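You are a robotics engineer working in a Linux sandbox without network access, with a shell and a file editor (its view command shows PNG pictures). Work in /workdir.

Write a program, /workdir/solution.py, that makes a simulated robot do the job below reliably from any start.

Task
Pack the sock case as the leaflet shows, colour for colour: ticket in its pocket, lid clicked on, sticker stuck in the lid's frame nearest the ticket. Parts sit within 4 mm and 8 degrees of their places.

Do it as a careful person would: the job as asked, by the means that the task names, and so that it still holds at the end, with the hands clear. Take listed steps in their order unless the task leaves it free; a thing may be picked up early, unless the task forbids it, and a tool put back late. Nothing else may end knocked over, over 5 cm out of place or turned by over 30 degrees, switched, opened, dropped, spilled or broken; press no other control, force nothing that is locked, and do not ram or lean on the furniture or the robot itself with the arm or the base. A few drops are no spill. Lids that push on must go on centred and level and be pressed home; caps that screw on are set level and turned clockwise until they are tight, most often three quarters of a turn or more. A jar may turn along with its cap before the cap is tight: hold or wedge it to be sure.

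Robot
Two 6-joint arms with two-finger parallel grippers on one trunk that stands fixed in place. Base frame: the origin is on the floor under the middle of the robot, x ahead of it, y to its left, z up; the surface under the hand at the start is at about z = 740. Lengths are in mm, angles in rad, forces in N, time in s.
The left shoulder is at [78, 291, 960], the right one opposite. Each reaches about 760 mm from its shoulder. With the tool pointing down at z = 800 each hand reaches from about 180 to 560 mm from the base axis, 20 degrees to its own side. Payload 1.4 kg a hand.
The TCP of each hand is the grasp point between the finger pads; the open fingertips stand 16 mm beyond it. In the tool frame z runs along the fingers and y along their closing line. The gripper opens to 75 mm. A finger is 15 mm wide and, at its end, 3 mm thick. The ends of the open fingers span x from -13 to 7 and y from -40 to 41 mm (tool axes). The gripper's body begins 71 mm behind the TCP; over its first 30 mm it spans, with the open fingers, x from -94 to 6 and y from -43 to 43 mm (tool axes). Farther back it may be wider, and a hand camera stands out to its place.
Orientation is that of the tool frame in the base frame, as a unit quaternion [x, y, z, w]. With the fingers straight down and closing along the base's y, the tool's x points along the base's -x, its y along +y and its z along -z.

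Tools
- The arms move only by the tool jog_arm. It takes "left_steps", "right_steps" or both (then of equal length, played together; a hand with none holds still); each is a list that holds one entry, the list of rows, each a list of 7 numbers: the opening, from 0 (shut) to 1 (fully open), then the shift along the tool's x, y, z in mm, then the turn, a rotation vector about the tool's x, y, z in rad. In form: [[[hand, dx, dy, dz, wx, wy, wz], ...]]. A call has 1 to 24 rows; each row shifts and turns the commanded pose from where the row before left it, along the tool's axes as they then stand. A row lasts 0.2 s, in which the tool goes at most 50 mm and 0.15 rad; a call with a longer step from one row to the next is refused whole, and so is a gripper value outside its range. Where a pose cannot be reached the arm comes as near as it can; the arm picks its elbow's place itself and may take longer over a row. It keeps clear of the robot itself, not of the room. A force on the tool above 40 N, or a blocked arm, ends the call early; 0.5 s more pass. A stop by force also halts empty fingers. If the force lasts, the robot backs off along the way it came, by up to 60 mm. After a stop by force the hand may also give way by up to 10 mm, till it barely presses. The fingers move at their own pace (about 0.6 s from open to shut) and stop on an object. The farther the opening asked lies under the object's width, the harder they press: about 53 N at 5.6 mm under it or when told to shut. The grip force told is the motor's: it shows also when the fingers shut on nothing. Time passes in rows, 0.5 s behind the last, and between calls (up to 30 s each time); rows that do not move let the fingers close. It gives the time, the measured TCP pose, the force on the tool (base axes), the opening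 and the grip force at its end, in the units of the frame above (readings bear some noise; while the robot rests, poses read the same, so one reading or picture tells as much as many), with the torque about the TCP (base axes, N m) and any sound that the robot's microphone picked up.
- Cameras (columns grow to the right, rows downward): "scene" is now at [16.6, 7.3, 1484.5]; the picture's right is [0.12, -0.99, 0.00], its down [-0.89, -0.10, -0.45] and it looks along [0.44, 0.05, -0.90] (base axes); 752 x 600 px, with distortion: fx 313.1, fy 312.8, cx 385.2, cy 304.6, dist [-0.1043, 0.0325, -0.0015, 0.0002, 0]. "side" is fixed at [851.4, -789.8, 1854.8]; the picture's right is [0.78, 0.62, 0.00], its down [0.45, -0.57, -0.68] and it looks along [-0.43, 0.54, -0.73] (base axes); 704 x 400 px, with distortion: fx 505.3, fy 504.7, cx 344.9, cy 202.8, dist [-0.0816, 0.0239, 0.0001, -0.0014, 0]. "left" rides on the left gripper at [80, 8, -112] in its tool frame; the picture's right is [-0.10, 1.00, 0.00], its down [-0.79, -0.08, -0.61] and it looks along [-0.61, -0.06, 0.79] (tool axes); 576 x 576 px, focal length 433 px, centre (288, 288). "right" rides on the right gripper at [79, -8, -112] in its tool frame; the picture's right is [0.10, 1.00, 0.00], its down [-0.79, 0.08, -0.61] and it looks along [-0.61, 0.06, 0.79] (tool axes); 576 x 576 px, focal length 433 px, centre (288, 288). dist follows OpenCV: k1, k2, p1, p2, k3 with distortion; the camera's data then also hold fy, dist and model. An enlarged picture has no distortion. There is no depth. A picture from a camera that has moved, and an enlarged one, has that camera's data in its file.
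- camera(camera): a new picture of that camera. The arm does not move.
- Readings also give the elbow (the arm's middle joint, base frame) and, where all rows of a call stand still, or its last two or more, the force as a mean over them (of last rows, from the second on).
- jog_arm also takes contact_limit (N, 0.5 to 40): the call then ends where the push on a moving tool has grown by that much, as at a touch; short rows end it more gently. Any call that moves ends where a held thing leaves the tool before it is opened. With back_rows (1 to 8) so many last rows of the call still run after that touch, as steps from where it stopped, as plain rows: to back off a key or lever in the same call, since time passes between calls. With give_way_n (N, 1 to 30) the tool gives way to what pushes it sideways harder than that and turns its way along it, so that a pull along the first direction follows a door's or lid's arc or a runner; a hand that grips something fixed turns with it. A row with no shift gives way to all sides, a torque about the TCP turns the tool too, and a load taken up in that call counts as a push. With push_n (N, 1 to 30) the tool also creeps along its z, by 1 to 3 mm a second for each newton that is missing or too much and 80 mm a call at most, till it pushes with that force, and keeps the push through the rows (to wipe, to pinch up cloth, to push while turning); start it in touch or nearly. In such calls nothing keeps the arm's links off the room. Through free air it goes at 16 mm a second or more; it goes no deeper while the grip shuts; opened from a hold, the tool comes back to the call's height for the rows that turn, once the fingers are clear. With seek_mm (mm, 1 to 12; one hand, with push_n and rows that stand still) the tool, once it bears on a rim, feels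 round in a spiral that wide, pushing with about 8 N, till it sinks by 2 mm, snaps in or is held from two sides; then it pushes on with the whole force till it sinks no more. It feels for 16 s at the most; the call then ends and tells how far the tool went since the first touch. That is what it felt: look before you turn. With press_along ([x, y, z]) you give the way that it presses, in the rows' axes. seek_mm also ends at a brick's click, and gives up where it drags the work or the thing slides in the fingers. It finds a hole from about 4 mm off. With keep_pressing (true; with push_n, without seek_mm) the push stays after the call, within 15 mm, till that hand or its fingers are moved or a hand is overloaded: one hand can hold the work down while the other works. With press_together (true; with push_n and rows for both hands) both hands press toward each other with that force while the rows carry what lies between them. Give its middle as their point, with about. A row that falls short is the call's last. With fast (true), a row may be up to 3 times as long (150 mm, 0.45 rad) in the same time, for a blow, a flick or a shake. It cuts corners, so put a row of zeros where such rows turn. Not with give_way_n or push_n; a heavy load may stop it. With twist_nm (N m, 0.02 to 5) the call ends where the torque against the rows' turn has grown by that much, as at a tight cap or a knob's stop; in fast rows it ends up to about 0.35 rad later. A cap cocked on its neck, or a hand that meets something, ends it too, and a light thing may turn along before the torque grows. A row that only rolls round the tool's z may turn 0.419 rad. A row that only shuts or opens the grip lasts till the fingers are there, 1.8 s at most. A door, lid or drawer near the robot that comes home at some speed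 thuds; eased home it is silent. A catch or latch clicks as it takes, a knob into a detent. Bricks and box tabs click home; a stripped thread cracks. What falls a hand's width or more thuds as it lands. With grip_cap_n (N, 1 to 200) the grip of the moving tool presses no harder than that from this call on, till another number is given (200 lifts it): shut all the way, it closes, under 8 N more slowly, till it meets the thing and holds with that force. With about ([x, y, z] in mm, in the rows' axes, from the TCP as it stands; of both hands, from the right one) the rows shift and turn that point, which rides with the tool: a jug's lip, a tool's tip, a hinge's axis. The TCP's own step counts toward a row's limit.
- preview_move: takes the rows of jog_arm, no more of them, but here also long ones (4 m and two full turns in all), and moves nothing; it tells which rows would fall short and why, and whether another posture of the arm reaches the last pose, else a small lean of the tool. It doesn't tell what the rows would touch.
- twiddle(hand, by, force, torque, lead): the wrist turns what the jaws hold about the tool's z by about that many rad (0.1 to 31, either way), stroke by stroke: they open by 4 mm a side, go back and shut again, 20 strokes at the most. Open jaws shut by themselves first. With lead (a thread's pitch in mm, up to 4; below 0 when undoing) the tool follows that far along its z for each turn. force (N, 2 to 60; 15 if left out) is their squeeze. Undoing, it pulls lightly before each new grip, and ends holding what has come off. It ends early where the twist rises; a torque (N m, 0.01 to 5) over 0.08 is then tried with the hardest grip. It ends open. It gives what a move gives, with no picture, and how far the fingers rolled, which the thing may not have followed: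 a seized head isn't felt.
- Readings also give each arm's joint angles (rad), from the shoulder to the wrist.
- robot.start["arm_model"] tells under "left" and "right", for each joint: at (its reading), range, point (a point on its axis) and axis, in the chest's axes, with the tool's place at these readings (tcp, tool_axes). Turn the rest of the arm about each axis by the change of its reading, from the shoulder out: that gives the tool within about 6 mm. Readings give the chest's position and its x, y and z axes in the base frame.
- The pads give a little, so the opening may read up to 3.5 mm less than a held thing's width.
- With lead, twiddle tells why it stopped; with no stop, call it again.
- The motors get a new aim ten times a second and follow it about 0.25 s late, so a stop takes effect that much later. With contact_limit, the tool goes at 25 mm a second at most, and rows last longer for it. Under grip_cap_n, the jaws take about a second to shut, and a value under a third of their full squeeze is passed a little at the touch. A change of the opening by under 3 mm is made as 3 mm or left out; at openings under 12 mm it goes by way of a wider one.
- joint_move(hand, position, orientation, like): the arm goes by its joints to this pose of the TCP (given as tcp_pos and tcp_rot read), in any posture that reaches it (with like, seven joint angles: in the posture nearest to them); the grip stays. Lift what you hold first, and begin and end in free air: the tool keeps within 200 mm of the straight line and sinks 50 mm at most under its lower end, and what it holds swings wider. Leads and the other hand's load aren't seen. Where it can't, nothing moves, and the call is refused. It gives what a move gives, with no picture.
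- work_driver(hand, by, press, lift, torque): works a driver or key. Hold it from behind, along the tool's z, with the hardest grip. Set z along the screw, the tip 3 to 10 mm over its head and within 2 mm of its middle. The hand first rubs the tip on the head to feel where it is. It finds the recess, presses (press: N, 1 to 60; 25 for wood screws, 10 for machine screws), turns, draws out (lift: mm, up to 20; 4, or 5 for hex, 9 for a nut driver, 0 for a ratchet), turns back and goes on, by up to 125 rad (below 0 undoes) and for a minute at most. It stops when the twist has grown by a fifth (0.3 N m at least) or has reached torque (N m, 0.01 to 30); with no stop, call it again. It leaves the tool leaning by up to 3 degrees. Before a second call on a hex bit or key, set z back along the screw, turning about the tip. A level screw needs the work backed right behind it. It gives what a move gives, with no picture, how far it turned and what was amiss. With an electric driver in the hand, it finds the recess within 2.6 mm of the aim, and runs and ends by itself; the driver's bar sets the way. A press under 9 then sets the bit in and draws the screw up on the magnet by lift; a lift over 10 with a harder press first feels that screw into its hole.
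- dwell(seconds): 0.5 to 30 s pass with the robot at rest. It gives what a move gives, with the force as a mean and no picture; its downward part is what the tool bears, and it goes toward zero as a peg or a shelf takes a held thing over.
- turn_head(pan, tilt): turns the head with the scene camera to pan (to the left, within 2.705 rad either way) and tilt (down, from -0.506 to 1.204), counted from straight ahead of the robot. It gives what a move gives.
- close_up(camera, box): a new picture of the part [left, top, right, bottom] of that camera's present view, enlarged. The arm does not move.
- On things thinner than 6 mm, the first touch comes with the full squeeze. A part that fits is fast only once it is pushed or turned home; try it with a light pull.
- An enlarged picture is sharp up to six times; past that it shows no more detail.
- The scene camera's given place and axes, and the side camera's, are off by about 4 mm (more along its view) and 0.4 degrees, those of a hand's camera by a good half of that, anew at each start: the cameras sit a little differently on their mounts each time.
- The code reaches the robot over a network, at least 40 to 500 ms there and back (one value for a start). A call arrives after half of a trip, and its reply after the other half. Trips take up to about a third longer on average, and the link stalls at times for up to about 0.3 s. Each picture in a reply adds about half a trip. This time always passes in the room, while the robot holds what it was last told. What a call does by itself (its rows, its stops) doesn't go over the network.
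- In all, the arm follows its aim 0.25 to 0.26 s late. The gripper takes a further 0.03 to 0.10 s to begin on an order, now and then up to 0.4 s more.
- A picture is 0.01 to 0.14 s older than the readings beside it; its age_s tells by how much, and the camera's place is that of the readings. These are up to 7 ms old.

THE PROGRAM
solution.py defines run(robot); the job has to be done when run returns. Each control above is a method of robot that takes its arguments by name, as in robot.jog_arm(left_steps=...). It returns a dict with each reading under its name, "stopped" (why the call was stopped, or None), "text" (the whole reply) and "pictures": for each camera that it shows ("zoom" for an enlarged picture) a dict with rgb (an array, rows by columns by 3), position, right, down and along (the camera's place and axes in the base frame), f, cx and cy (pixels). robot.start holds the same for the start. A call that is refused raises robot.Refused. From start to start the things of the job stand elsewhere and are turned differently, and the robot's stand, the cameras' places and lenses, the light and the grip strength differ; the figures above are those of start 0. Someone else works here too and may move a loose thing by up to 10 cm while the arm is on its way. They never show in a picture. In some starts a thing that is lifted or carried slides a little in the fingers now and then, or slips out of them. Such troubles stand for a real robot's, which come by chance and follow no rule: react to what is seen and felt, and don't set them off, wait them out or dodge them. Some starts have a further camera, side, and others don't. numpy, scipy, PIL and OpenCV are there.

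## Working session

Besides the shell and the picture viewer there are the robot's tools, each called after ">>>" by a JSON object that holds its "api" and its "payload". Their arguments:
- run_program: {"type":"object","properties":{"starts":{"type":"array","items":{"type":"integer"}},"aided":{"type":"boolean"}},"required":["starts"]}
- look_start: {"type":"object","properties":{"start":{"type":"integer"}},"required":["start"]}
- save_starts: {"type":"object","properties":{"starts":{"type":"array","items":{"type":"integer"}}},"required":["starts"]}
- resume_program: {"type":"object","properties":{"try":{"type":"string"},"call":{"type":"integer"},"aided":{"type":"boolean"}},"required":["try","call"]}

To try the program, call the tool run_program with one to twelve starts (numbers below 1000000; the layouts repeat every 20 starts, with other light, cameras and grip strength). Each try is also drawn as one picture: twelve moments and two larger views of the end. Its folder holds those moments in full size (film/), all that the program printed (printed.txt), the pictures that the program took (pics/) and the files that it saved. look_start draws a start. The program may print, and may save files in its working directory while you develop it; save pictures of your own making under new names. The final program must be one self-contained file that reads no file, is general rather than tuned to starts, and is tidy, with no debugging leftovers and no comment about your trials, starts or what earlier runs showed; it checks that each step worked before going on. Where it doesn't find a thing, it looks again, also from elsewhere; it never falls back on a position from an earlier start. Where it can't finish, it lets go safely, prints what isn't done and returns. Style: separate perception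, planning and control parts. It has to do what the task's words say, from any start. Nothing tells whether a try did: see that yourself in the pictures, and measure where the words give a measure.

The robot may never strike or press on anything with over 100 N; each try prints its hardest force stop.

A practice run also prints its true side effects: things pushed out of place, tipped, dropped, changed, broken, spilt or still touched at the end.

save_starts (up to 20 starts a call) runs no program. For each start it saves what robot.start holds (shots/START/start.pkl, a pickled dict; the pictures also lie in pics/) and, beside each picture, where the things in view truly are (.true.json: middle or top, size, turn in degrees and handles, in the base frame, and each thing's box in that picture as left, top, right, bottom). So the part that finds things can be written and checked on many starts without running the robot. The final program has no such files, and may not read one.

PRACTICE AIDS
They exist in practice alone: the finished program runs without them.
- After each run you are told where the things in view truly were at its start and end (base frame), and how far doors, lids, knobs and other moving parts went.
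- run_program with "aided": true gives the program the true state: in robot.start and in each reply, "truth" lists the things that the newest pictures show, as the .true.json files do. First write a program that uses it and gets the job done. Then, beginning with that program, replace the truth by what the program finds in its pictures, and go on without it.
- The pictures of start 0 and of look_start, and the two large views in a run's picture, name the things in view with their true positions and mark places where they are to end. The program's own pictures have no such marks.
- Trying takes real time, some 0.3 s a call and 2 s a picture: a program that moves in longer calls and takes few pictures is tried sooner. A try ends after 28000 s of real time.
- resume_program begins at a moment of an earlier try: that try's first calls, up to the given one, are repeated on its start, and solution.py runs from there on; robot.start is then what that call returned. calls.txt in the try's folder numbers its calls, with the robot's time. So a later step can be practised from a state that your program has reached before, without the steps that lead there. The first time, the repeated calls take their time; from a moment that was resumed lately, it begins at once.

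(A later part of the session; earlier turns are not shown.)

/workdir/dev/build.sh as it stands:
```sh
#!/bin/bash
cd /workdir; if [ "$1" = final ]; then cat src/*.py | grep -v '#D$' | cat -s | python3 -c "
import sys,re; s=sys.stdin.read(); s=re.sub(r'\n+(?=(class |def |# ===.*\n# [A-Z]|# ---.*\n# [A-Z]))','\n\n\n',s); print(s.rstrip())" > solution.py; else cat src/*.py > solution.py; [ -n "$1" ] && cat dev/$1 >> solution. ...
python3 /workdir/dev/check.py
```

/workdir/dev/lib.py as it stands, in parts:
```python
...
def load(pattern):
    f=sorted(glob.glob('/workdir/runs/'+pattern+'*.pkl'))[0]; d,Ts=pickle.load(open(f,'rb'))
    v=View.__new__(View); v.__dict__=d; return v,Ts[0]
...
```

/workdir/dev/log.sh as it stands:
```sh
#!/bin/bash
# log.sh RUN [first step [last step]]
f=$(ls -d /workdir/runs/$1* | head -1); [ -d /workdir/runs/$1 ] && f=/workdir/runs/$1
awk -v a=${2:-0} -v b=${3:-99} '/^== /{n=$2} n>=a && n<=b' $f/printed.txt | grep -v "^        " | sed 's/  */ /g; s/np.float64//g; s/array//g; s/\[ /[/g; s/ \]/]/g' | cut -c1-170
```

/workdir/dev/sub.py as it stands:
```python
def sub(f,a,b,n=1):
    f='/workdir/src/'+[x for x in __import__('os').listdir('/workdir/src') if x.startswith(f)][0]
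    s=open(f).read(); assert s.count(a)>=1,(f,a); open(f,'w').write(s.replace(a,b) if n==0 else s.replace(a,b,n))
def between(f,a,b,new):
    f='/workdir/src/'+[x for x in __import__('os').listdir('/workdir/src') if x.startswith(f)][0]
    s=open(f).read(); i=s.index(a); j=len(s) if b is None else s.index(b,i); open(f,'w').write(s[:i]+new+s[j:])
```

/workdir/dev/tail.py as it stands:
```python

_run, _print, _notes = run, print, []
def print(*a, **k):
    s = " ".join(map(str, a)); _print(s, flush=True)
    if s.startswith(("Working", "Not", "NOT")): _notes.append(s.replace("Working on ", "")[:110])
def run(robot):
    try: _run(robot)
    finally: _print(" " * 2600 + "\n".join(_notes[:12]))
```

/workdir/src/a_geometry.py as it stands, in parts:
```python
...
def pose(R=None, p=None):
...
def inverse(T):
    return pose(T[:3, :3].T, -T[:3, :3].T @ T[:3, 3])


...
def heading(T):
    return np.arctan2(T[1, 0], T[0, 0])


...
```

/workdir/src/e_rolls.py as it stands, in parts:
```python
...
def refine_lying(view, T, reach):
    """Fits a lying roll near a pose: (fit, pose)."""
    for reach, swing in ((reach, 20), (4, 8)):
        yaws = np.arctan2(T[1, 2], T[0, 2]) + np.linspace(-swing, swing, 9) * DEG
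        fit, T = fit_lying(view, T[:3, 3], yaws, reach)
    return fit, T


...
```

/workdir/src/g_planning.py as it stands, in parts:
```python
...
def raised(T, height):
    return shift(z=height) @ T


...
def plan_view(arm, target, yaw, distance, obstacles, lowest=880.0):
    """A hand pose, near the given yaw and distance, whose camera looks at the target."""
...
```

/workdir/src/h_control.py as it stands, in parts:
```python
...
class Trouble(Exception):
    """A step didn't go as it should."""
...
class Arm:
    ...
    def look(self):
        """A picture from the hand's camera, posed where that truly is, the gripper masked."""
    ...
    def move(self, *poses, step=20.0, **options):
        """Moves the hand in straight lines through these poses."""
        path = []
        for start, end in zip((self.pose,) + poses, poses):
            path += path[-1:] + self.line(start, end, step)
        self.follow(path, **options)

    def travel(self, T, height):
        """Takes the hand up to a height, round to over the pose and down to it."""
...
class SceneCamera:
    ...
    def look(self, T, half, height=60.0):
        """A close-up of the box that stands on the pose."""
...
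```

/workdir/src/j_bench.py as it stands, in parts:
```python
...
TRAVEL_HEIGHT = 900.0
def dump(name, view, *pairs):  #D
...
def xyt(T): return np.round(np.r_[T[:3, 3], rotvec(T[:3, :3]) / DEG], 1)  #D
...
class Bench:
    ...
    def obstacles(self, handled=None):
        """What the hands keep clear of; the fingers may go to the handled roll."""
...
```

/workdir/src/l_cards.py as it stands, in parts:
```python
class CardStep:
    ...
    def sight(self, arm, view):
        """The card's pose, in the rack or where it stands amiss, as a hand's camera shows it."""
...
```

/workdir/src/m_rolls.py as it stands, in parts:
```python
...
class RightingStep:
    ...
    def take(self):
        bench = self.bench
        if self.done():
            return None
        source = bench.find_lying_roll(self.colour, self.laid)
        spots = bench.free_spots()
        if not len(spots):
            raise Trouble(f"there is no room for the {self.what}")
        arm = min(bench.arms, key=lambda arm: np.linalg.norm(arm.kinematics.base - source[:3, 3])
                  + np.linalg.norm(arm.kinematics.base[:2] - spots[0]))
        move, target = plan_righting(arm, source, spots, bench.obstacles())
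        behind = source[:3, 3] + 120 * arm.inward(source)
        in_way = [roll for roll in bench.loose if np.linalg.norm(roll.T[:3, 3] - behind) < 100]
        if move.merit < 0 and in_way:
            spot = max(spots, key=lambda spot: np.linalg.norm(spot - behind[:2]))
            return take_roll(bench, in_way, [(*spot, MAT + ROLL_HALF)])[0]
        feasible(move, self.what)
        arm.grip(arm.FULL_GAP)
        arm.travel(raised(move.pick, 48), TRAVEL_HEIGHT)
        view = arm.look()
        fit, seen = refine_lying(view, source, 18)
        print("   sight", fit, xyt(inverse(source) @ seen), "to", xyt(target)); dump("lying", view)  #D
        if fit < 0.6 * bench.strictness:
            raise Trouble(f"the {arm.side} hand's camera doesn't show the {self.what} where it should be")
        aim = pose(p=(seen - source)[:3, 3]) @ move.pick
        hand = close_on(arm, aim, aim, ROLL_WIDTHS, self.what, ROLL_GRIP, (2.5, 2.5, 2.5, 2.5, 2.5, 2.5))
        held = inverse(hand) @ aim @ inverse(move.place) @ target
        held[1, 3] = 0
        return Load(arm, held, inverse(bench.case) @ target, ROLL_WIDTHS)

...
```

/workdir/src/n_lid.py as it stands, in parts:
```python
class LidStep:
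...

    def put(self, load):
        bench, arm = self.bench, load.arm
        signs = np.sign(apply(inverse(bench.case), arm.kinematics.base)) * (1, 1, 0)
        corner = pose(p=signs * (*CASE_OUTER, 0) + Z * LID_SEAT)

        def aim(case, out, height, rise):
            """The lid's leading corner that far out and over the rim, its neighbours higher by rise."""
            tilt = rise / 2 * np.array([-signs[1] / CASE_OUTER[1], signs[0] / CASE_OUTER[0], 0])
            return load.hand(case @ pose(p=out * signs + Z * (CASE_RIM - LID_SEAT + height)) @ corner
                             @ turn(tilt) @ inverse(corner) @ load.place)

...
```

```bash
cd /workdir; cat > /tmp/e.py <<'EOF'
import sys; sys.path.insert(0,'/workdir/dev')
from sub import *
sub('m_','''        arm.travel(raised(move.pick, 48), TRAVEL_HEIGHT)
        view = arm.look()
        fit, seen = refine_lying(view, source, 18)
        print("   sight", fit, xyt(inverse(source) @ seen), "to", xyt(target)); dump("lying", view)  #D
        if fit < 0.6 * bench.strictness:
            raise Trouble(f"the {arm.side} hand's camera doesn't show the {self.what} where it should be")
        aim = pose(p=(seen - source)[:3, 3]) @ move.pick
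''','''        aim = pose(p=(self.sight(arm, move.pick, source) - source)[:3, 3]) @ move.pick
''')
sub('m_','''    def put(self, load):
        arm, hand = load.arm, load.hand(self.bench.case @ load.place)
''','''    def sight(self, arm, pick, source):
        """Brings the hand over its grasp and returns where its camera, there or higher up, shows the roll."""
        over = raised(pick, 48)
        higher = plan_view(arm, source[:3, 3], heading(pick) + np.pi, 220, self.bench.obstacles())
        for T in (over, higher)[:1 + (higher is not None)]:
            arm.travel(T, TRAVEL_HEIGHT)
            view = arm.look()
            fit, seen = refine_lying(view, source, 18)
            print("   sight", fit, xyt(inverse(source) @ seen)); dump("lying", view)  #D
            if fit > 0.6:
                break
        else:
            if self.bench.strictness == 1:
                raise Trouble(f"the {arm.side} hand's camera doesn't show the {self.what} where it should be")
            seen = source
        if T is not over:
            arm.travel(over, TRAVEL_HEIGHT)
        return seen

    def put(self, load):
        arm, hand = load.arm, load.hand(self.bench.case @ load.place)
''')
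EOF
python3 /tmp/e.py; dev/build.sh; grep -n "def heading" -A4 src/a_geometry.py; grep -n "def tool" -A5 src/*.py; cat src/n_lid.py
```

```text
68:def heading(T):
69-    return np.arctan2(T[1, 0], T[0, 0])
70-
71-
72-def difference(A, B):
src/a_geometry.py:97:def tool(yaw=0.0, pitch=0.0, roll=0.0):
src/a_geometry.py-98-    """Fingers down, pointing away from the camera's side by pitch; yaw 0 has the camera at -x."""
src/a_geometry.py-99-    return turn(Z * yaw) @ pose(np.diag([-1.0, 1.0, -1.0])) @ turn(-Y * pitch) @ turn(X * roll)
src/a_geometry.py-100-
src/a_geometry.py-101-
class LidStep:
    """The lid goes over the nearest corner of the case first, then down level, and is pressed home."""

    name = "the lid clicked on"

    def __init__(self, bench):
        self.bench, self.clicked = bench, False

    def take(self):
        bench = self.bench
        bench.find_case()
        bench.find_lid()
        move = feasible(plan_lid(bench.arms, bench.lid, either_way(bench.case @ shift(z=LID_SEAT)),
                                 LID_LIFTS, bench.obstacles()), "lid")
        arm, grasp = move.arm, inverse(bench.lid) @ move.pick
        arm.grip(HANDLE_GAP)
        arm.travel(raised(move.pick, 55), TRAVEL_HEIGHT)
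        lid = bench.sight_lid(arm)
        hand = close_on(arm, lid @ grasp, lid, HANDLE_WIDTHS, "lid's handle", within=(1, 2, 1.2, 0.8, 0.8, 0.8))
        return Load(arm, pinched(hand, lid, grasp), inverse(bench.case) @ move.place @ inverse(grasp),
                    HANDLE_WIDTHS)

    def put(self, load):
        bench, arm = self.bench, load.arm
        signs = np.sign(apply(inverse(bench.case), arm.kinematics.base)) * (1, 1, 0)
        corner = pose(p=signs * (*CASE_OUTER, 0) + Z * LID_SEAT)

        def aim(case, out, height, rise):
            """The lid's leading corner that far out and over the rim, its neighbours higher by rise."""
            tilt = rise / 2 * np.array([-signs[1] / CASE_OUTER[1], signs[0] / CASE_OUTER[0], 0])
            return load.hand(case @ pose(p=out * signs + Z * (CASE_RIM - LID_SEAT + height)) @ corner
                             @ turn(tilt) @ inverse(corner) @ load.place)

        over = aim(bench.case, 0, 32, 0)
        arm.carry(over, over[2, 3] + 8)
        view = arm.look()
        load.check(view, LID, "lid", (2, 0.5, 1.5, 0.6, 1.5, 0.6))
        case = bench.sight_case(arm, view, least=0.2)
        centre = load.held[:3, 3]
        clicks = arm.clicks
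        arm.move(aim(case, 4.5, 4, 11), step=5)
        arm.settle(aim(case, 4.5, 4, 11), (0.8, 0.8, 1.2, 0.4, 0.4, 0.25), centre, case)
        arm.move(aim(case, 4.5, -7, 11), step=3, free=False)
        arm.settle(aim(case, 4.5, -7, 11), (1.2, 1.2, 1.2, 0.5, 0.5, 0.3), centre, case, 3)
        arm.move(aim(case, -5, -7, 11), step=2.5, free=False)
        print("   in", xyt(inverse(case @ load.place) @ load.pose), arm.force)  #D
        bench.scene.look(bench.case, (135, 150), 100)  #D
        arm.move(aim(case, -5, -8, 0), aim(case, -4, -13, 0), step=2.5, free=False)
        for wiggle in (0, 1, 1.8):
            arm.move(*[aim(case, -3, -15, 0) @ load.held @ level(*wiggle * np.array(way)) @ inverse(load.held)
                       for way in ((3, 0, 0, DEG), (0, 3, 0, -DEG), (-3, 0, 0, DEG), (0, -3, 0, -DEG)) if wiggle],
                     aim(case, -1.5, -14, 0), step=2, free=False)
            print("   down", xyt(inverse(case @ load.place) @ load.pose), arm.force)  #D
            if apply(inverse(case @ load.place) @ load.pose, lattice((-90, 90), (-120, 120), (0,)))[:, 2].max() < 10:
                break
        else:
            raise Trouble("the lid rests on the case's rim")
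        try:
            arm.press(35 if arm.clicks == clicks else 12, centre)
            self.clicked = arm.clicks > clicks
            print("   snap", self.clicked, xyt(inverse(case @ load.place) @ load.pose), arm.force)  #D
        finally:
            arm.grip(HANDLE_GAP)
        bench.lid = bench.case @ load.place
        arm.look()  #D
        arm.move(raised(arm.pose, 35), step=10, free=False)

    def done(self):
        bench = self.bench
        bench.find_case()
        bench.find_lid()
        print("  lid", xyt(inverse(bench.case) @ bench.lid))  #D
        return self.clicked and np.linalg.norm((bench.lid - bench.case)[:2, 3]) < 8


class StickerStep:
    """The sticker is peeled off its block by its free end, laid far end first, and pressed."""

    name = "the sticker stuck in its frame"
    PEEL_TILT, LAY_TILT, FREE = 60 * DEG, 30 * DEG, 55.0
    DROOP = level(-1.6, 2.8, 0, -2 * DEG)  # what the head's camera makes of the far end's hanging down

    def __init__(self, bench):
        self.bench = bench
        self.laid = self.pressed = False

    def frame(self, lid):
        """The lid's frame that is nearest the ticket, in the case's sense."""
        back = np.sign(lid[:3, 0] @ self.bench.case[:3, 0])
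        return lid @ turn(Z * np.pi * (back < 0)) @ shift(-FRAME_X, 0, LID_TOP)

    def take(self):
        bench, arm = self.bench, self.bench.left
        if self.laid:
            if not self.pressed:
                self.press()
            return None
        bench.find_lid()
        bench.find_block()
        source = locate(bench.shown, STICKER, bench.block @ STICKER_ON_BLOCK, spread(4, 4, yaw=3)).T
        print("  sticker", xyt(inverse(bench.block) @ source))  #D

        def hand(y, z, gap):
            return scooping(source, self.PEEL_TILT, y, z, gap)

        arm.grip(STICKER_GAP)
        arm.travel(hand(48, 22, STICKER_GAP), TRAVEL_HEIGHT + 30)
        source = bench.sight(arm, arm.look(), STICKER, source, spread(2, 2, 1, yaw=1), "sticker", 0.5).T
        arm.move(hand(44, 8, STICKER_GAP), hand(31, -14, STICKER_GAP), step=5)
        arm.settle(hand(28, -14, STICKER_GAP), (1.2, 1.2, 1.5, 1.5, 1.5, 1.5))
        arm.move(hand(22, 0, 30), step=4, gap=30, free=False, grip_cap_n=20)
        arm.move(hand(15, 7, 0), step=4, gap=0, free=False)
        arm.grip(0, 20)
        print("   gap", arm.gap, xyt(inverse(hand(15, 7, 0)) @ arm.pose))  #D
        arm.move(hand(4, 25, 0), hand(-6, 44, 0), hand(0, 75, 0), step=4, free=False)
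        return Load(arm, inverse(scooping(np.eye(4), 0, self.FREE - STICKER_HALF[1], 0, 0)), None, PAPER_WIDTHS)

    def aim(self, load, frame, height, free=None):
        """The hand with the sticker tipped up about its far end, or with only a free length off the lid."""
        far, lying = shift(y=-STICKER_HALF[1]), 0 if free is None else self.FREE - free
        return load.hand(frame @ shift(0, lying, height) @ far @ turn(X * self.LAY_TILT)
                         @ shift(y=-lying) @ inverse(far))

    def error(self, load, frame, shape, T):
        """How the sticker, expected at T, lies off in the frame's plane, as the head's camera shows it.

        frame and T are poses by the hand's reckoning.
        """
        bench = self.bench
        shown = self.frame(bench.lid)
        view, true = bench.scene.look(shown @ shift(z=-10), (60, 80), 60), shown @ inverse(frame)
        cover_gripper(view, true @ load.arm.pose, 0)
        fit = locate(view, shape, true @ T, spread(3, 3, yaw=2.5, axes=shown), draws=2000)
        print("   sticker off", round(fit.share, 2), fit.count, xyt(inverse(shown) @ fit.T @ inverse(true @ T) @ shown), xyt(inverse(frame) @ T))  #D
        dump("stheld", view, (shape, fit.T))  #D
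        if fit.share < 0.4 * bench.strictness:
            load.unseen += 1
            raise Trouble("the sticker isn't seen in the hand")
        return inverse(shown) @ fit.T @ inverse(true @ T) @ shown

    def put(self, load):
        bench, arm = self.bench, load.arm
        arm.travel(self.aim(load, self.frame(bench.lid), 25), TRAVEL_HEIGHT)
        frame = target = self.frame(bench.sight_lid(arm, 0.4))
        tip = apply(load.held, (0, -STICKER_HALF[1], 0))
        arm.move(self.aim(load, frame, 6), step=4)
        target = frame @ inverse(self.error(load, frame, STICKER, load.pose)) @ self.DROOP
        for attempt in range(4):
            arm.settle(self.aim(load, target, 6), (0.7, 0.7, 1.2, 1, 1, 0.7), tip, tries=6)
            arm.move(self.aim(load, target, -1), self.aim(load, target, 0, 20), step=2.5, free=False)
            print("   lying", xyt(inverse(target) @ arm.pose @ inverse(self.aim(load, target, 0, 20)) @ target))  #D
            off = self.error(load, frame, STICKER_END, frame)
            if attempt == 3 or np.linalg.norm(off[:2, 3]) < 2.0 and abs(heading(off)) < 3.5 * DEG:
                break
            arm.move(self.aim(load, target, 0), self.aim(load, target, 14), step=3, free=False)
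            target = target @ inverse(off)
            arm.move(self.aim(load, target, 6), step=3, free=False)
        self.let_go(arm, frame)
        self.press()

    def let_go(self, arm, frame):
        """The other hand holds the far end down, so that the glue comes off the finger and not off the lid."""
        bench = self.bench
        spot = apply(self.frame(bench.lid), (0, -24, 0))
        move = feasible(plan_press([bench.right], spot, spot, bench.obstacles() + hand_obstacles(arm.pose)),
                        "fingertips onto the sticker")
        helper = move.arm
        helper.grip(0)
        helper.travel(raised(move.pick, 40), TRAVEL_HEIGHT)
        helper.move(raised(move.pick, 12), step=6)
        helper.settle(raised(move.pick, 12), (2, 2, 2, 3, 3, 3), tries=4)
        helper.move(raised(move.pick, -15), step=3, free=False)
        print("   holding", xyt(inverse(move.pick) @ helper.pose)[:3], helper.force)  #D
        bench.scene.look(self.frame(bench.lid), (120, 200), 150)  #D
        arm.grip(14)
        self.laid = True
        arm.move(frame @ shift(0, 28, 4) @ inverse(frame) @ arm.pose, step=3, free=False)
        arm.move(frame @ shift(0, 30, 50) @ inverse(frame) @ arm.pose, free=False)
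        helper.move(raised(move.pick, 40), step=8, free=False)
        helper.grip(CARD_GAP)
        bench.stand_back(); self.done()  #D

    def press(self):
        """Presses the sticker down with the shut fingertips, from its far end to its near one."""
        bench = self.bench
        bench.stand_back()
        frame = self.frame(bench.lid)
        spots = apply(frame, [(9 * (-1) ** k, y, 0) for k, y in enumerate(np.linspace(-30, 30, 9))])
        move = feasible(plan_press(bench.arms, spots[0], spots[-1], bench.obstacles()), "fingertips onto the sticker")
        arm = move.arm
        arm.grip(0)
        arm.travel(raised(move.pick, 40), TRAVEL_HEIGHT)
        seen = bench.sight_lid(arm, 0.3) @ inverse(bench.lid)
        for spot in spots:
            hand = seen @ pose(p=spot - spots[0]) @ move.pick
            arm.move(raised(hand, 9), step=8, free=False)
            arm.move(raised(hand, -13), step=4, free=False)
            print("   pressed", xyt(inverse(hand) @ arm.pose)[:3], arm.force)  #D
            arm.move(raised(hand, 12), step=8, free=False)
        arm.move(raised(arm.pose, 30), free=False)
        self.pressed = True
        arm.grip(CARD_GAP)

    def done(self):
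        bench = self.bench
        bench.find_lid()
        frame = self.frame(bench.lid)
        fit = locate(bench.shown, STUCK_STICKER, frame, spread(4, 4, yaw=4))
        off = inverse(frame) @ fit.T
        print("  sticker", round(fit.share, 2), xyt(off))  #D
        dump("stuck", bench.shown, (STUCK_STICKER, fit.T))  #D
        return (self.pressed and fit.share > 0.4 and np.linalg.norm(off[:2, 3]) < 4
                and abs(heading(off)) < 8 * DEG)
```

>>> {"api": "run_program", "payload": {"starts": [71,75,77,78,61,73,72,74]}}

```text
start 71: the program ran to its end; ended at 1709 s after 806 calls; force stops 0; side effects: none; picture: runs/036_start71/film.png
truly, at the start (base frame, mm): long divider middle [296.0, -210.0, 774.0], turned -90.0 degrees; long divider middle [271.0, -210.0, 774.0], turned -90.0 degrees; short divider middle [246.0, -210.0, 774.0], turned -90.0 degrees; short divider middle [221.0, -210.0, 774.0], turned -90.0 degrees; short divider middle [196.0, -210.0, 774.0], turned -90.0 degrees; pink ticket middle [171.0, -210.0, 786.0], turned -90.0 degrees; teal rolled face cloth middle [193.0, 313.0, 782.0], turned 155.0 degrees; white rolled face cloth middle [253.0, 195.0, 782.0], turned -2.0 degrees; white rolled face cloth middle [469.0, 528.0, 782.0], turned 94.0 degrees; teal rolled face cloth middle [270.0, 428.0, 782.0], turned 51.0 degrees; red sock roll middle [365.0, 346.0, 782.0], turned 98.0 degrees; yellow sock roll middle [460.0, 428.0, 782.0], turned 145.0 degrees; red sock roll middle [365.0, 510.0, 782.0], turned -168.0 degrees; yellow sock roll middle [365.0, 428.0, 782.0], turned -121.0 degrees; black sock roll middle [512.0, 262.0, 782.0], turned -163.0 degrees; black sock roll middle [352.0, 262.0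, 782.0], turned -33.0 degrees
truly, at the end (base frame, mm): long divider middle [436.0, 88.0, 774.0], turned -90.0 degrees; long divider middle [378.0, 88.0, 774.0], turned -90.0 degrees; short divider middle [407.0, 146.0, 774.0], turned 180.0 degrees; short divider middle [408.0, 87.0, 774.0], turned 179.0 degrees; short divider middle [406.0, 30.0, 774.0], turned 180.0 degrees; pink ticket middle [300.0, 88.0, 786.0], turned -90.0 degrees; teal rolled face cloth middle [465.0, 1.0, 786.0], turned 132.0 degrees; white rolled face cloth middle [465.0, 118.0, 786.0], turned -17.0 degrees; white rolled face cloth middle [465.0, 59.0, 786.0], turned 3.0 degrees; teal rolled face cloth middle [466.0, 176.0, 786.0], turned 7.0 degrees; red sock roll middle [404.0, 60.0, 786.0], turned -57.0 degrees; yellow sock roll middle [407.0, 118.0, 786.0], turned 86.0 degrees; red sock roll middle [409.0, 176.0, 786.0], turned 147.0 degrees; yellow sock roll middle [405.0, 2.0, 786.0], turned 73.0 degrees; black sock roll middle [347.0, 175.0, 786.0], turned -179.0 degrees; black sock roll middle [347.0, 117.0, 786.0], turned -169.0 degrees
                                                                                                                                                                                                                                                                                                                                                                                                                                                                                                                                                                                                                                                                                                                                                                                                                                                                                                                                                                                                                                                                                                                                                                                                                                                                                                 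                                                                                                                                                                                                                                                                                                                                                                                                                                                                                                                                                                                                                                                                                                                                                                                                                                                                                                                                                                                                                                                                                                                                             a teal roll in its cell: the left hand's camera doesn't show the teal roll where it should be
a teal roll in its cell: the left arm can't reach there

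start 75: the program ran to its end; ended at 1568 s after 656 calls; force stops 0; side effects: none; picture: runs/036_start75/film.png
truly, at the start (base frame, mm): long divider middle [296.0, -410.0, 774.0], turned -90.0 degrees; long divider middle [271.0, -410.0, 774.0], turned -90.0 degrees; short divider middle [246.0, -410.0, 774.0], turned -90.0 degrees; short divider middle [221.0, -410.0, 774.0], turned -90.0 degrees; short divider middle [196.0, -410.0, 774.0], turned -90.0 degrees; pink ticket middle [171.0, -410.0, 786.0], turned -90.0 degrees; teal rolled face cloth middle [296.0, 139.0, 782.0], turned -91.0 degrees; white rolled face cloth middle [369.0, 56.0, 782.0], turned -176.0 degrees; white rolled face cloth middle [460.0, 282.0, 782.0], turned 73.0 degrees; teal rolled face cloth middle [211.0, 220.0, 782.0], turned 64.0 degrees; red sock roll middle [472.0, 70.0, 782.0], turned -6.0 degrees; yellow sock roll middle [288.0, 235.0, 782.0], turned 78.0 degrees; red sock roll middle [365.0, 310.0, 782.0], turned -168.0 degrees; yellow sock roll middle [261.0, 318.0, 782.0], turned 40.0 degrees; black sock roll middle [453.0, 199.0, 782.0], turned 109.0 degrees; black sock roll middle [220.0, -19.0, 782.0], turned 102.0 degrees
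truly, at the end (base frame, mm): long divider middle [436.0, -111.0, 774.0], turned 90.0 degrees; long divider middle [378.0, -112.0, 774.0], turned 90.0 degrees; short divider middle [407.0, -53.0, 774.0], turned 0.0 degrees; short divider middle [407.0, -111.0, 774.0], turned 0.0 degrees; short divider middle [406.0, -169.0, 774.0], turned 0.0 degrees; pink ticket middle [174.0, -410.0, 786.0], turned -90.0 degrees; teal rolled face cloth middle [466.0, -23.0, 786.0], turned -107.0 degrees; white rolled face cloth middle [464.0, -140.0, 786.0], turned 169.0 degrees; white rolled face cloth middle [464.0, -81.0, 786.0], turned 13.0 degrees; teal rolled face cloth middle [463.0, -198.0, 786.0], turned -29.0 degrees; red sock roll middle [408.0, -23.0, 786.0], turned -6.0 degrees; yellow sock roll middle [406.0, -80.0, 786.0], turned 78.0 degrees; red sock roll middle [405.0, -138.0, 786.0], turned 132.0 degrees; yellow sock roll middle [408.0, -196.0, 786.0], turned -94.0 degrees; black sock roll middle [349.0, -23.0, 786.0], turned 94.0 degrees; black sock roll middle [347.0, -80.0, 786.0], turned 27.0 degrees
                                                                                                                                                                                                                                                                                                                                                                                                                                                                                                                                                                                                                                                                                                                                                                                                                                                                                                                                                                                                                                                                                                                                                                                                                                                                                                                    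                                                                                                                                                                                                                                                                                                                                                                                                                                                                                                                                                                                                the ticket in its place: the right arm can't reach there
the ticket in its place: the right arm can't reach there
the ticket in its place: the right arm can't reach there
the ticket in its place: the right arm can't reach there
the ticket in its place: the right arm can't reach there
the ticket in its place: the right arm can't reach there
the ticket in its place: the right arm can't reach there
the ticket in its place: the right arm can't reach there
the ticket in its place: the right arm can't reach there
the ticket in its place: the right arm can't reach there
Not done: the ticket in its place; the lid clicked on; the sticker stuck in its frame

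start 77: the program ran to its end; ended at 610 s after 368 calls; force stops 0; side effects: none; picture: runs/036_start77/film.png
truly, at the start (base frame, mm): long divider middle [296.0, -260.0, 774.0], turned -90.0 degrees; long divider middle [271.0, -260.0, 774.0], turned -90.0 degrees; short divider middle [246.0, -260.0, 774.0], turned -90.0 degrees; short divider middle [221.0, -260.0, 774.0], turned -90.0 degrees; short divider middle [196.0, -260.0, 774.0], turned -90.0 degrees; teal rolled face cloth middle [270.0, 296.0, 782.0], turned -90.0 degrees; white rolled face cloth middle [443.0, 285.0, 782.0], turned 7.0 degrees; white rolled face cloth middle [486.0, 466.0, 782.0], turned -157.0 degrees; teal rolled face cloth middle [186.0, 358.0, 782.0], turned 5.0 degrees; red sock roll middle [354.0, 300.0, 782.0], turned 8.0 degrees; yellow sock roll middle [574.0, 357.0, 764.0], turned 91.0 degrees; red sock roll middle [191.0, 453.0, 782.0], turned -1.0 degrees; yellow sock roll middle [365.0, 378.0, 782.0], turned -121.0 degrees; black sock roll middle [514.0, 235.0, 782.0], turned -143.0 degrees; black sock roll middle [220.0, 200.0, 782.0], turned 37.0 degrees; blue sock roll middle [380.0, 211.0, 782.0], turned -86.0 degrees
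truly, at the end (base frame, mm): long divider middle [329.0, -270.0, 774.0], turned -90.0 degrees; long divider middle [304.0, -171.0, 773.0], turned -90.0 degrees; short divider middle [279.0, -271.0, 774.0], turned -90.0 degrees; short divider middle [254.0, -271.0, 774.0], turned -90.0 degrees; short divider middle [229.0, -271.0, 774.0], turned -90.0 degrees; pink ticket middle [204.0, -271.0, 786.0], turned -90.0 degrees; teal rolled face cloth middle [270.0, 296.0, 782.0], turned -90.0 degrees; white rolled face cloth middle [443.0, 285.0, 782.0], turned 7.0 degrees; white rolled face cloth middle [486.0, 466.0, 782.0], turned -157.0 degrees; teal rolled face cloth middle [186.0, 358.0, 782.0], turned 5.0 degrees; red sock roll middle [354.0, 300.0, 782.0], turned 8.0 degrees; yellow sock roll middle [574.0, 357.0, 764.0], turned 91.0 degrees; red sock roll middle [191.0, 453.0, 782.0], turned -1.0 degrees; yellow sock roll middle [365.0, 378.0, 782.0], turned -121.0 degrees; black sock roll middle [514.0, 235.0, 782.0], turned -143.0 degrees; black sock roll middle [220.0, 200.0, 782.0], turned 37.0 degrees
                                                                                                                                                                                                                                                                                                                                                                                                                                                                                                                                                                                                                                                                                                                                                                                                                                                                                                                                                                                                                                                                                                                                                                                                                                                                                                                 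                                                                                                                                                                                                                                                                                                                                                                                                                                                            the things found and within reach: the rack hasn't slid all the way
the things found and within reach: the rack hasn't slid all the way
the things found and within reach: the rack hasn't slid all the way
the things found and within reach: the rack hasn't slid all the way
the things found and within reach: the rack hasn't slid all the way
the things found and within reach: the rack hasn't slid all the way
the things found and within reach: the rack hasn't slid all the way
the things found and within reach: the rack hasn't slid all the way
the things found and within reach: the rack hasn't slid all the way
the things found and within reach: the rack hasn't slid all the way
Not done: the things found and within reach; the long divider in its place; the long divider in its place; the

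start 78: the program ran to its end; ended at 1911 s after 900 calls; force stops 0; side effects: none; picture: runs/036_start78/film.png
truly, at the start (base frame, mm): long divider middle [446.0, -210.0, 774.0], turned -90.0 degrees; long divider middle [421.0, -210.0, 774.0], turned -90.0 degrees; short divider middle [396.0, -210.0, 774.0], turned -90.0 degrees; short divider middle [371.0, -210.0, 774.0], turned -90.0 degrees; short divider middle [346.0, -210.0, 774.0], turned -90.0 degrees; pink ticket middle [321.0, -210.0, 786.0], turned -90.0 degrees; teal rolled face cloth middle [417.0, 370.0, 782.0], turned -120.0 degrees; white rolled face cloth middle [632.0, 427.0, 782.0], turned -122.0 degrees; white rolled face cloth middle [727.0, 522.0, 764.0], turned 83.0 degrees; teal rolled face cloth middle [348.0, 234.0, 782.0], turned 3.0 degrees; red sock roll middle [515.0, 346.0, 782.0], turned 98.0 degrees; yellow sock roll middle [576.0, 528.0, 782.0], turned 168.0 degrees; red sock roll middle [496.0, 463.0, 782.0], turned -69.0 degrees; yellow sock roll middle [349.0, 451.0, 782.0], turned -84.0 degrees; black sock roll middle [610.0, 264.0, 782.0], turned -74.0 degrees; black sock roll middle [430.0, 262.0, 782.0], turned -23.0 degrees
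truly, at the end (base frame, mm): long divider middle [562.0, 60.0, 774.0], turned -96.0 degrees; long divider middle [504.0, 66.0, 774.0], turned -97.0 degrees; short divider middle [539.0, 121.0, 774.0], turned -6.0 degrees; short divider middle [534.0, 64.0, 774.0], turned 174.0 degrees; short divider middle [527.0, 6.0, 774.0], turned 173.0 degrees; pink ticket middle [426.0, 75.0, 786.0], turned -96.0 degrees; teal rolled face cloth middle [579.0, -27.0, 786.0], turned -166.0 degrees; white rolled face cloth middle [592.0, 87.0, 786.0], turned -121.0 degrees; white rolled face cloth middle [587.0, 32.0, 786.0], turned 3.0 degrees; teal rolled face cloth middle [599.0, 145.0, 786.0], turned 5.0 degrees; red sock roll middle [530.0, 34.0, 786.0], turned 38.0 degrees; yellow sock roll middle [522.0, -21.0, 786.0], turned 62.0 degrees; red sock roll middle [539.0, 151.0, 786.0], turned -93.0 degrees; yellow sock roll middle [537.0, 93.0, 786.0], turned -81.0 degrees; black sock roll middle [478.0, 100.0, 786.0], turned -28.0 degrees; black sock roll middle [484.0, 156.0, 786.0], turned -38.0 degrees
                                                                                                                                                                                                                                                                                                                                                                                                                                                                                                                                                                                                                                                                                                                                                                                                                                                                                                                                                                                                                                                                                                                                                                                                                                                                                                                                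                                                                                                                                                                                                                                                                                                                                                                                                                                                                                                                                                                                                                                                                                                                                                                                                                                                                                                                                                                                                                                                   a white roll stood up: the left arm was stopped: stopped in row 8 (left hand): the held thing left the tool; t
a yellow roll in its cell: the left hand's camera doesn't show the yellow roll where it should be

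start 61: the program ran to its end; ended at 1953 s after 873 calls; force stops 0; side effects: none; picture: runs/036_start61/film.png
truly, at the start (base frame, mm): long divider middle [446.0, -210.0, 774.0], turned -90.0 degrees; long divider middle [421.0, -210.0, 774.0], turned -90.0 degrees; short divider middle [396.0, -210.0, 774.0], turned -90.0 degrees; short divider middle [371.0, -210.0, 774.0], turned -90.0 degrees; short divider middle [346.0, -210.0, 774.0], turned -90.0 degrees; pink ticket middle [321.0, -210.0, 786.0], turned -90.0 degrees; teal rolled face cloth middle [402.0, 335.0, 782.0], turned -88.0 degrees; white rolled face cloth middle [623.0, 337.0, 782.0], turned -26.0 degrees; white rolled face cloth middle [610.0, 510.0, 782.0], turned 4.0 degrees; teal rolled face cloth middle [371.0, 425.0, 782.0], turned -115.0 degrees; red sock roll middle [341.0, 313.0, 782.0], turned -3.0 degrees; yellow sock roll middle [575.0, 430.0, 782.0], turned -89.0 degrees; red sock roll middle [493.0, 519.0, 782.0], turned -7.0 degrees; yellow sock roll middle [505.0, 369.0, 782.0], turned 73.0 degrees; black sock roll middle [610.0, 264.0, 782.0], turned -74.0 degrees; black sock roll middle [397.0, 236.0, 782.0], turned -100.0 degrees
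truly, at the end (base frame, mm): long divider middle [561.0, 62.0, 774.0], turned -97.0 degrees; long divider middle [503.0, 69.0, 774.0], turned -97.0 degrees; short divider middle [540.0, 122.0, 774.0], turned -7.0 degrees; short divider middle [533.0, 66.0, 774.0], turned 173.0 degrees; short divider middle [526.0, 8.0, 774.0], turned 174.0 degrees; pink ticket middle [427.0, 76.0, 786.0], turned -97.0 degrees; teal rolled face cloth middle [578.0, -27.0, 786.0], turned -158.0 degrees; white rolled face cloth middle [584.0, 29.0, 786.0], turned -56.0 degrees; white rolled face cloth middle [594.0, 87.0, 786.0], turned 6.0 degrees; teal rolled face cloth middle [597.0, 143.0, 786.0], turned -156.0 degrees; red sock roll middle [529.0, 37.0, 786.0], turned -3.0 degrees; yellow sock roll middle [534.0, 94.0, 786.0], turned -72.0 degrees; red sock roll middle [541.0, 150.0, 786.0], turned -51.0 degrees; yellow sock roll middle [523.0, -20.0, 786.0], turned -1.0 degrees; black sock roll middle [477.0, 100.0, 786.0], turned -44.0 degrees; black sock roll middle [482.0, 159.0, 786.0], turned -100.0 degrees
                                                                                                                                                                                                                                                                                                                                                                                                                                                                                                                                                                                                                                                                                                                                                                                                                                                                                                                                                                                                                                                                                                                                                                                                                                                                                                                             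                                                                                                                                                                                                                                                                                                                                                                                                                                                                                                                                                                                                                                                                                                                                                                                                                                                                                                                                                                                                                                                                                                                                                                                                    a teal roll in its cell: the fingers don't get round the teal roll

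start 73: the program ran to its end; ended at 1704 s after 885 calls; force stops 0; side effects: none; picture: runs/036_start73/film.png
truly, at the start (base frame, mm): long divider middle [446.0, -210.0, 774.0], turned -90.0 degrees; long divider middle [421.0, -210.0, 774.0], turned -90.0 degrees; short divider middle [396.0, -210.0, 774.0], turned -90.0 degrees; short divider middle [371.0, -210.0, 774.0], turned -90.0 degrees; short divider middle [346.0, -210.0, 774.0], turned -90.0 degrees; pink ticket middle [321.0, -210.0, 786.0], turned -90.0 degrees; teal rolled face cloth middle [523.0, 259.0, 782.0], turned 162.0 degrees; white rolled face cloth middle [527.0, 427.0, 782.0], turned -125.0 degrees; white rolled face cloth middle [521.0, 500.0, 782.0], turned 96.0 degrees; teal rolled face cloth middle [342.0, 436.0, 782.0], turned -94.0 degrees; red sock roll middle [433.0, 526.0, 782.0], turned -124.0 degrees; yellow sock roll middle [624.0, 430.0, 782.0], turned -42.0 degrees; red sock roll middle [340.0, 321.0, 782.0], turned 88.0 degrees; yellow sock roll middle [446.0, 283.0, 782.0], turned -81.0 degrees; black sock roll middle [610.0, 264.0, 782.0], turned -74.0 degrees; black sock roll middle [359.0, 185.0, 782.0], turned 120.0 degrees
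truly, at the end (base frame, mm): long divider middle [556.0, 56.0, 774.0], turned -99.0 degrees; long divider middle [499.0, 65.0, 774.0], turned -99.0 degrees; short divider middle [536.0, 118.0, 774.0], turned -9.0 degrees; short divider middle [528.0, 61.0, 774.0], turned 171.0 degrees; short divider middle [518.0, 3.0, 774.0], turned 171.0 degrees; pink ticket middle [422.0, 76.0, 786.0], turned -99.0 degrees; teal rolled face cloth middle [569.0, -33.0, 786.0], turned 161.0 degrees; white rolled face cloth middle [587.0, 82.0, 786.0], turned -108.0 degrees; white rolled face cloth middle [579.0, 25.0, 786.0], turned 5.0 degrees; teal rolled face cloth middle [596.0, 139.0, 786.0], turned -138.0 degrees; red sock roll middle [540.0, 148.0, 786.0], turned -169.0 degrees; yellow sock roll middle [531.0, 91.0, 786.0], turned -25.0 degrees; red sock roll middle [524.0, 32.0, 786.0], turned 88.0 degrees; yellow sock roll middle [514.0, -23.0, 786.0], turned -140.0 degrees; black sock roll middle [473.0, 99.0, 786.0], turned -43.0 degrees; black sock roll middle [482.0, 156.0, 786.0], turned 121.0 degrees

start 72: the program ran to its end; ended at 1690 s after 785 calls; force stops 0; side effects: none; picture: runs/036_start72/film.png
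truly, at the start (base frame, mm): long divider middle [296.0, -210.0, 774.0], turned -90.0 degrees; long divider middle [271.0, -210.0, 774.0], turned -90.0 degrees; short divider middle [246.0, -210.0, 774.0], turned -90.0 degrees; short divider middle [221.0, -210.0, 774.0], turned -90.0 degrees; short divider middle [196.0, -210.0, 774.0], turned -90.0 degrees; pink ticket middle [171.0, -210.0, 786.0], turned -90.0 degrees; teal rolled face cloth middle [212.0, 346.0, 782.0], turned 125.0 degrees; white rolled face cloth middle [506.0, 344.0, 782.0], turned -146.0 degrees; white rolled face cloth middle [460.0, 510.0, 782.0], turned 4.0 degrees; teal rolled face cloth middle [294.0, 344.0, 782.0], turned 113.0 degrees; red sock roll middle [261.0, 426.0, 782.0], turned 109.0 degrees; yellow sock roll middle [460.0, 428.0, 782.0], turned 145.0 degrees; red sock roll middle [365.0, 510.0, 782.0], turned -168.0 degrees; yellow sock roll middle [365.0, 428.0, 782.0], turned -121.0 degrees; black sock roll middle [460.0, 264.0, 782.0], turned -74.0 degrees; black sock roll middle [369.0, 344.0, 782.0], turned -15.0 degrees
truly, at the end (base frame, mm): long divider middle [435.0, 90.0, 774.0], turned -90.0 degrees; long divider middle [377.0, 90.0, 774.0], turned -90.0 degrees; short divider middle [407.0, 148.0, 774.0], turned 180.0 degrees; short divider middle [406.0, 89.0, 774.0], turned -180.0 degrees; short divider middle [407.0, 32.0, 774.0], turned -180.0 degrees; pink ticket middle [300.0, 90.0, 786.0], turned -90.0 degrees; teal rolled face cloth middle [465.0, 5.0, 786.0], turned 19.0 degrees; white rolled face cloth middle [464.0, 60.0, 786.0], turned 169.0 degrees; white rolled face cloth middle [466.0, 119.0, 786.0], turned -72.0 degrees; teal rolled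 face cloth middle [463.0, 179.0, 786.0], turned 83.0 degrees; red sock roll middle [408.0, 177.0, 786.0], turned 64.0 degrees; yellow sock roll middle [407.0, 119.0, 786.0], turned 126.0 degrees; red sock roll middle [404.0, 61.0, 786.0], turned 26.0 degrees; yellow sock roll middle [407.0, 2.0, 786.0], turned 74.0 degrees; black sock roll middle [348.0, 178.0, 786.0], turned -103.0 degrees; black sock roll middle [347.0, 119.0, 786.0], turned -165.0 degrees
                                                                                                                                                                                                                                                                                                                                                                                                                                                                                                                                                                                                                                                                                                                                                                                                                                                                                                                                                                                                                                                                                                                                                                                                                                                                                                                                                                                                                                                                                                                                                                                                                                                                                                                                                                                                                                                                                                                                                                                                                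                                                                                                                                                                                                                                                                                                                                                                                                                                                                                  a yellow roll in its cell: the left hand's camera doesn't show the yellow roll where it should be

start 74: the program ran to its end; ended at 1745 s after 815 calls; force stops 0; side effects: none; picture: runs/036_start74/film.png
truly, at the start (base frame, mm): long divider middle [296.0, -210.0, 774.0], turned -90.0 degrees; long divider middle [271.0, -210.0, 774.0], turned -90.0 degrees; short divider middle [246.0, -210.0, 774.0], turned -90.0 degrees; short divider middle [221.0, -210.0, 774.0], turned -90.0 degrees; short divider middle [196.0, -210.0, 774.0], turned -90.0 degrees; pink ticket middle [171.0, -210.0, 786.0], turned -90.0 degrees; teal rolled face cloth middle [288.0, 345.0, 782.0], turned -128.0 degrees; white rolled face cloth middle [490.0, 359.0, 782.0], turned -71.0 degrees; white rolled face cloth middle [444.0, 527.0, 782.0], turned 116.0 degrees; teal rolled face cloth middle [194.0, 346.0, 782.0], turned 52.0 degrees; red sock roll middle [365.0, 346.0, 782.0], turned 98.0 degrees; yellow sock roll middle [495.0, 441.0, 782.0], turned -102.0 degrees; red sock roll middle [365.0, 510.0, 782.0], turned -168.0 degrees; yellow sock roll middle [342.0, 417.0, 782.0], turned -97.0 degrees; black sock roll middle [492.0, 271.0, 782.0], turned -81.0 degrees; black sock roll middle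 [237.0, 182.0, 782.0], turned 0.0 degrees
truly, at the end (base frame, mm): long divider middle [436.0, 91.0, 774.0], turned -90.0 degrees; long divider middle [378.0, 91.0, 774.0], turned -90.0 degrees; short divider middle [406.0, 150.0, 774.0], turned -179.0 degrees; short divider middle [407.0, 91.0, 774.0], turned -179.0 degrees; short divider middle [407.0, 33.0, 774.0], turned -180.0 degrees; pink ticket middle [302.0, 89.0, 786.0], turned -90.0 degrees; teal rolled face cloth middle [464.0, 178.0, 786.0], turned -158.0 degrees; white rolled face cloth middle [466.0, 62.0, 786.0], turned -146.0 degrees; white rolled face cloth middle [463.0, 121.0, 786.0], turned 40.0 degrees; teal rolled face cloth middle [463.0, 6.0, 786.0], turned -100.0 degrees; red sock roll middle [406.0, 62.0, 786.0], turned 38.0 degrees; yellow sock roll middle [405.0, 121.0, 786.0], turned -170.0 degrees; red sock roll middle [405.0, 180.0, 786.0], turned 147.0 degrees; yellow sock roll middle [407.0, 3.0, 786.0], turned -156.0 degrees; black sock roll middle [347.0, 178.0, 786.0], turned -111.0 degrees; black sock roll middle [347.0, 120.0, 786.0], turned -10.0 degrees
                                                                                                                                                                                                                                                                                                                                                                                                                                                                                                                                                                                                                                                                                                                                                                                                                                                                                                                                                                                                                                                                                                                                                                                                                                                                          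                                                                                                                                                                                                                                                                                                                                                                                                                                                                                                                                                                                                                                                                                                                                                                                                                                                                                                                                                                                                                                                                                                         a yellow roll in its cell: the left hand's camera doesn't show the yellow roll where it should be
a black roll in its cell: the left arm was stopped: stopped in row 6 (left hand): the held thing left the tool
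```

```bash
cd /workdir; for s in 71 75 77 78 61 73 72 74; do echo "== $s: $(grep -c Working runs/036_start$s/printed.txt) $(grep -E 'packed|Not done' runs/036_start$s/printed.txt | cut -c1-80) $(grep -E '^  sticker [0-9]' runs/036_start$s/printed.txt | tail -1)"; done; for s in 71 75 77 72 74; do echo "== $s"; dev/log.sh 036_start$s 0 0 | grep -E "plan|drag|slid|find (rack|lid)|gap" | cut -c1-140 | head -60; done > /tmp/o.txt; grep -A62 "== 75" /tmp/o.txt
```

```text
== 71: 2 The case is packed.   sticker 1.0 [-0.1  1.1  0.  -0.  -0.   0.2]
== 75: 10 Not done: the ticket in its place; the lid clicked on; the sticker stuck in its 
Not done: the ticket in its place; the lid clicked on; the sticker stuck in its  
== 77: 10 Not done: the things found and within reach; the long divider in its place; the 
Not done: the things found and within reach; the long divider in its place; the  
== 78: 2 The case is packed.   sticker 1.0 [-1.3 -0.2  0.  -0.  -0.  -0.2]
== 61: 1 The case is packed.   sticker 1.0 [-1.2  0.3  0.  -0.  -0.  -0.1]
== 73: 0 The case is packed.   sticker 1.0 [ 1.1  0.5  0.  -0.  -0.   0.2]
== 72: 1 The case is packed.   sticker 1.0 [-2.2  0.1  0.  -0.   0.  -0.6]
== 74: 2 The case is packed.   sticker 1.0 [ 0.9  0.6  0.  -0.  -0.   0.4]
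== 75
 find rack [228.8 -415.4 749. 0. 0. 0.] 0.82
 find lid [408.9 -426. 749. 0. 0. 0.] 0.99
== 77
 find rack [232. -253.2 749. 0. 0. 0.1] 0.8
 find lid [412. -263.3 749. 0. 0. 0.1] 1.0
 plan lid right 1.0 pitch 5
 gap 15.4 [-0. -0.1 0.3 0.3 -0. 0.1]
 drag [4.4 -0.2 1.5 0. -0.4 -0.1] [-0.7 -1.1 -4.6]
 drag [7.7 -1.2 0.9 -0.3 -0.5 -0.2] [-0.8 -0.5 -3.9]
 drag [2.5 -2.6 -4.9 -0.5 0.7 -0.2] [-2.4 -0.8 -2.2]
 drag [3. -3. -7.2 -0.6 1.1 -0.2] [-4.5 -1.4 -1.7]
 drag [4.3 -3.3 -5.3 -0.5 0.9 -0.4] [-5.7 -0.1 -1.1]
 drag [4.5 -3.8 -1.7 -0.4 0.4 -0.4] [-6.9 0.8 -2.]
 drag [4.4 -2.6 -0.6 -0.2 0. -0.2] [-7.1 0.3 -1.3]
 drag [5.3 -0.3 0.7 -0.1 -0.1 0.2] [-7. 0.4 -1.5]
 drag [1.7 0.3 -0.6 -0.1 -0.1 0.2] [-7.3 1.2 -1.3]
 slid [0.4 2.6 -0.2 0.1 -0.1 0.2]
 find lid [437.8 -263.5 749. 0. 0. 0.2] 1.0
 plan rack right 1.0 pitch 5
 gap 1.3 [0.1 0. 0.4 0.1 0.1 -0.3]
 drag [3.8 -0.5 -1.4 -0.1 0.2 -0.1] [1. -0.7 -4.1]
 drag [7.6 -0.5 -2. -0. 0.1 -0.2] [-1.9 -1.3 -3.1]
 drag [9.7 -1.6 -4.5 -0.1 -0.4 -0.3] [-5.6 -1.9 -0.2]
 drag [13.1 -1. -1.9 -0.1 -1.2 -0.3] [-6.9 1.1 1.]
 drag [15.8 -0.3 -1.7 0. -2.3 -0.2] [-8.9 1.1 4.8]
 drag [18.3 -0.3 -1.7 0.1 -2.7 -0.1] [-10.4 3.7 7.9]
 drag [20.5 -0.1 -1.7 -0. -3.5 0.3] [-10.9 3.5 10.3]
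 drag [23.6 0.2 -1.9 -0.2 -4. 0.7] [-12.4 5.2 11.4]
 drag [26. 0.6 -2.1 -0.2 -5. 0.5] [-11.4 5.2 10.5]
 drag [25.4 1.3 -2.1 -0.1 -5.4 0.3] [-12.5 5.9 12.]
 drag [24.9 1.4 -1.9 -0. -5.6 -0.] [-12.7 5.9 11.]
 drag [24.3 1.7 -2. 0. -5.9 -0.1] [-12.4 5.8 10.9]
 drag [15.2 4.7 -1.4 0.7 -4.4 -2.1] [-8.5 1.8 7.3]
 drag [9.6 5.9 -1.2 1.2 -3.2 -2.5] [-8.5 0.3 7.7]
 drag [-9.4 11.2 -1.8 3.5 1.8 0.1] [-2.2 1. 2.5]
 drag [-9.2 11.2 -1.8 3.5 1.8 0.3] [-1.1 -1.4 2.8]
 drag [-8.9 10.4 -0.8 3.2 1.8 0.4] [2. -0.8 1.7]
 slid [3.7 -8. -1. 2.2 0.9 0.5]
 find rack [275.6 -263.6 749. 0. 0. 0.] 0.81
Working on the things found and within reach: the rack hasn't slid all the way
 find rack [275.6 -263.6 749. 0. 0. 0.] 0.82
 find lid [441.9 -264.3 749. 0. 0. 0.5] 1.0
 plan rack right 1.0 pitch 5
 gap 1.2 [-0.1 -0.2 -0.3 -0.1 0.2 -0.1]
 drag [-2.2 2.4 -1.1 -0.1 -0.1 -0.1] [-0.2 1.1 -4.]
 drag [-4.8 4.7 -1.8 -0.2 0. -0.1] [1.2 0.6 -3.1]
 drag [-6.9 5.3 -3.9 -0.3 0.4 0.] [4.5 -0.6 -1.5]
 drag [-8.6 3.4 -2.3 -0.3 0.9 0.1] [4.7 -0.6 -1.5]
 drag [-7.3 -0.1 -0.8 -0.4 1.3 -0.1] [4.3 -1.7 -1.]
 drag [-6.4 -1.1 -0.7 -0.2 1.4 -0.1] [6.3 -1.8 -0.1]
 drag [-6.1 -1.1 -0.6 -0.2 1.4 -0.1] [5.7 -0.7 -1.7]
 drag [-5.8 -1. -0.7 -0.2 1.3 -0.1] [5.3 0. -1.9]
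 drag [-5.6 -0.9 -1. -0.2 1.2 -0.1] [5. -0.5 -1.6]
 drag [-5.2 -0.8 -0.8 -0.2 1.2 -0.1] [6.7 0.2 -2.6]
 drag [-4.8 -0.7 -0.6 -0.2 1.1 -0.1] [4.7 -0.2 -0.2]
 drag [4.2 0.8 -0.5 0.3 -0.8 0.] [5.1 -1.2 -0.7]
 slid [0.1 2.5 -1.9 -0.4 0.4 -0.]
 find rack [264. -264.4 749. 0. 0. 0.3] 0.81
Working on the things found and within reach: the rack hasn't slid all the way
 find rack [264. -264.4 749. 0. 0. 0.3] 0.8
 find lid [441.9 -264.2 749. 0. 0. 0.5] 1.0
 plan rack right 1.0 pitch 5
```

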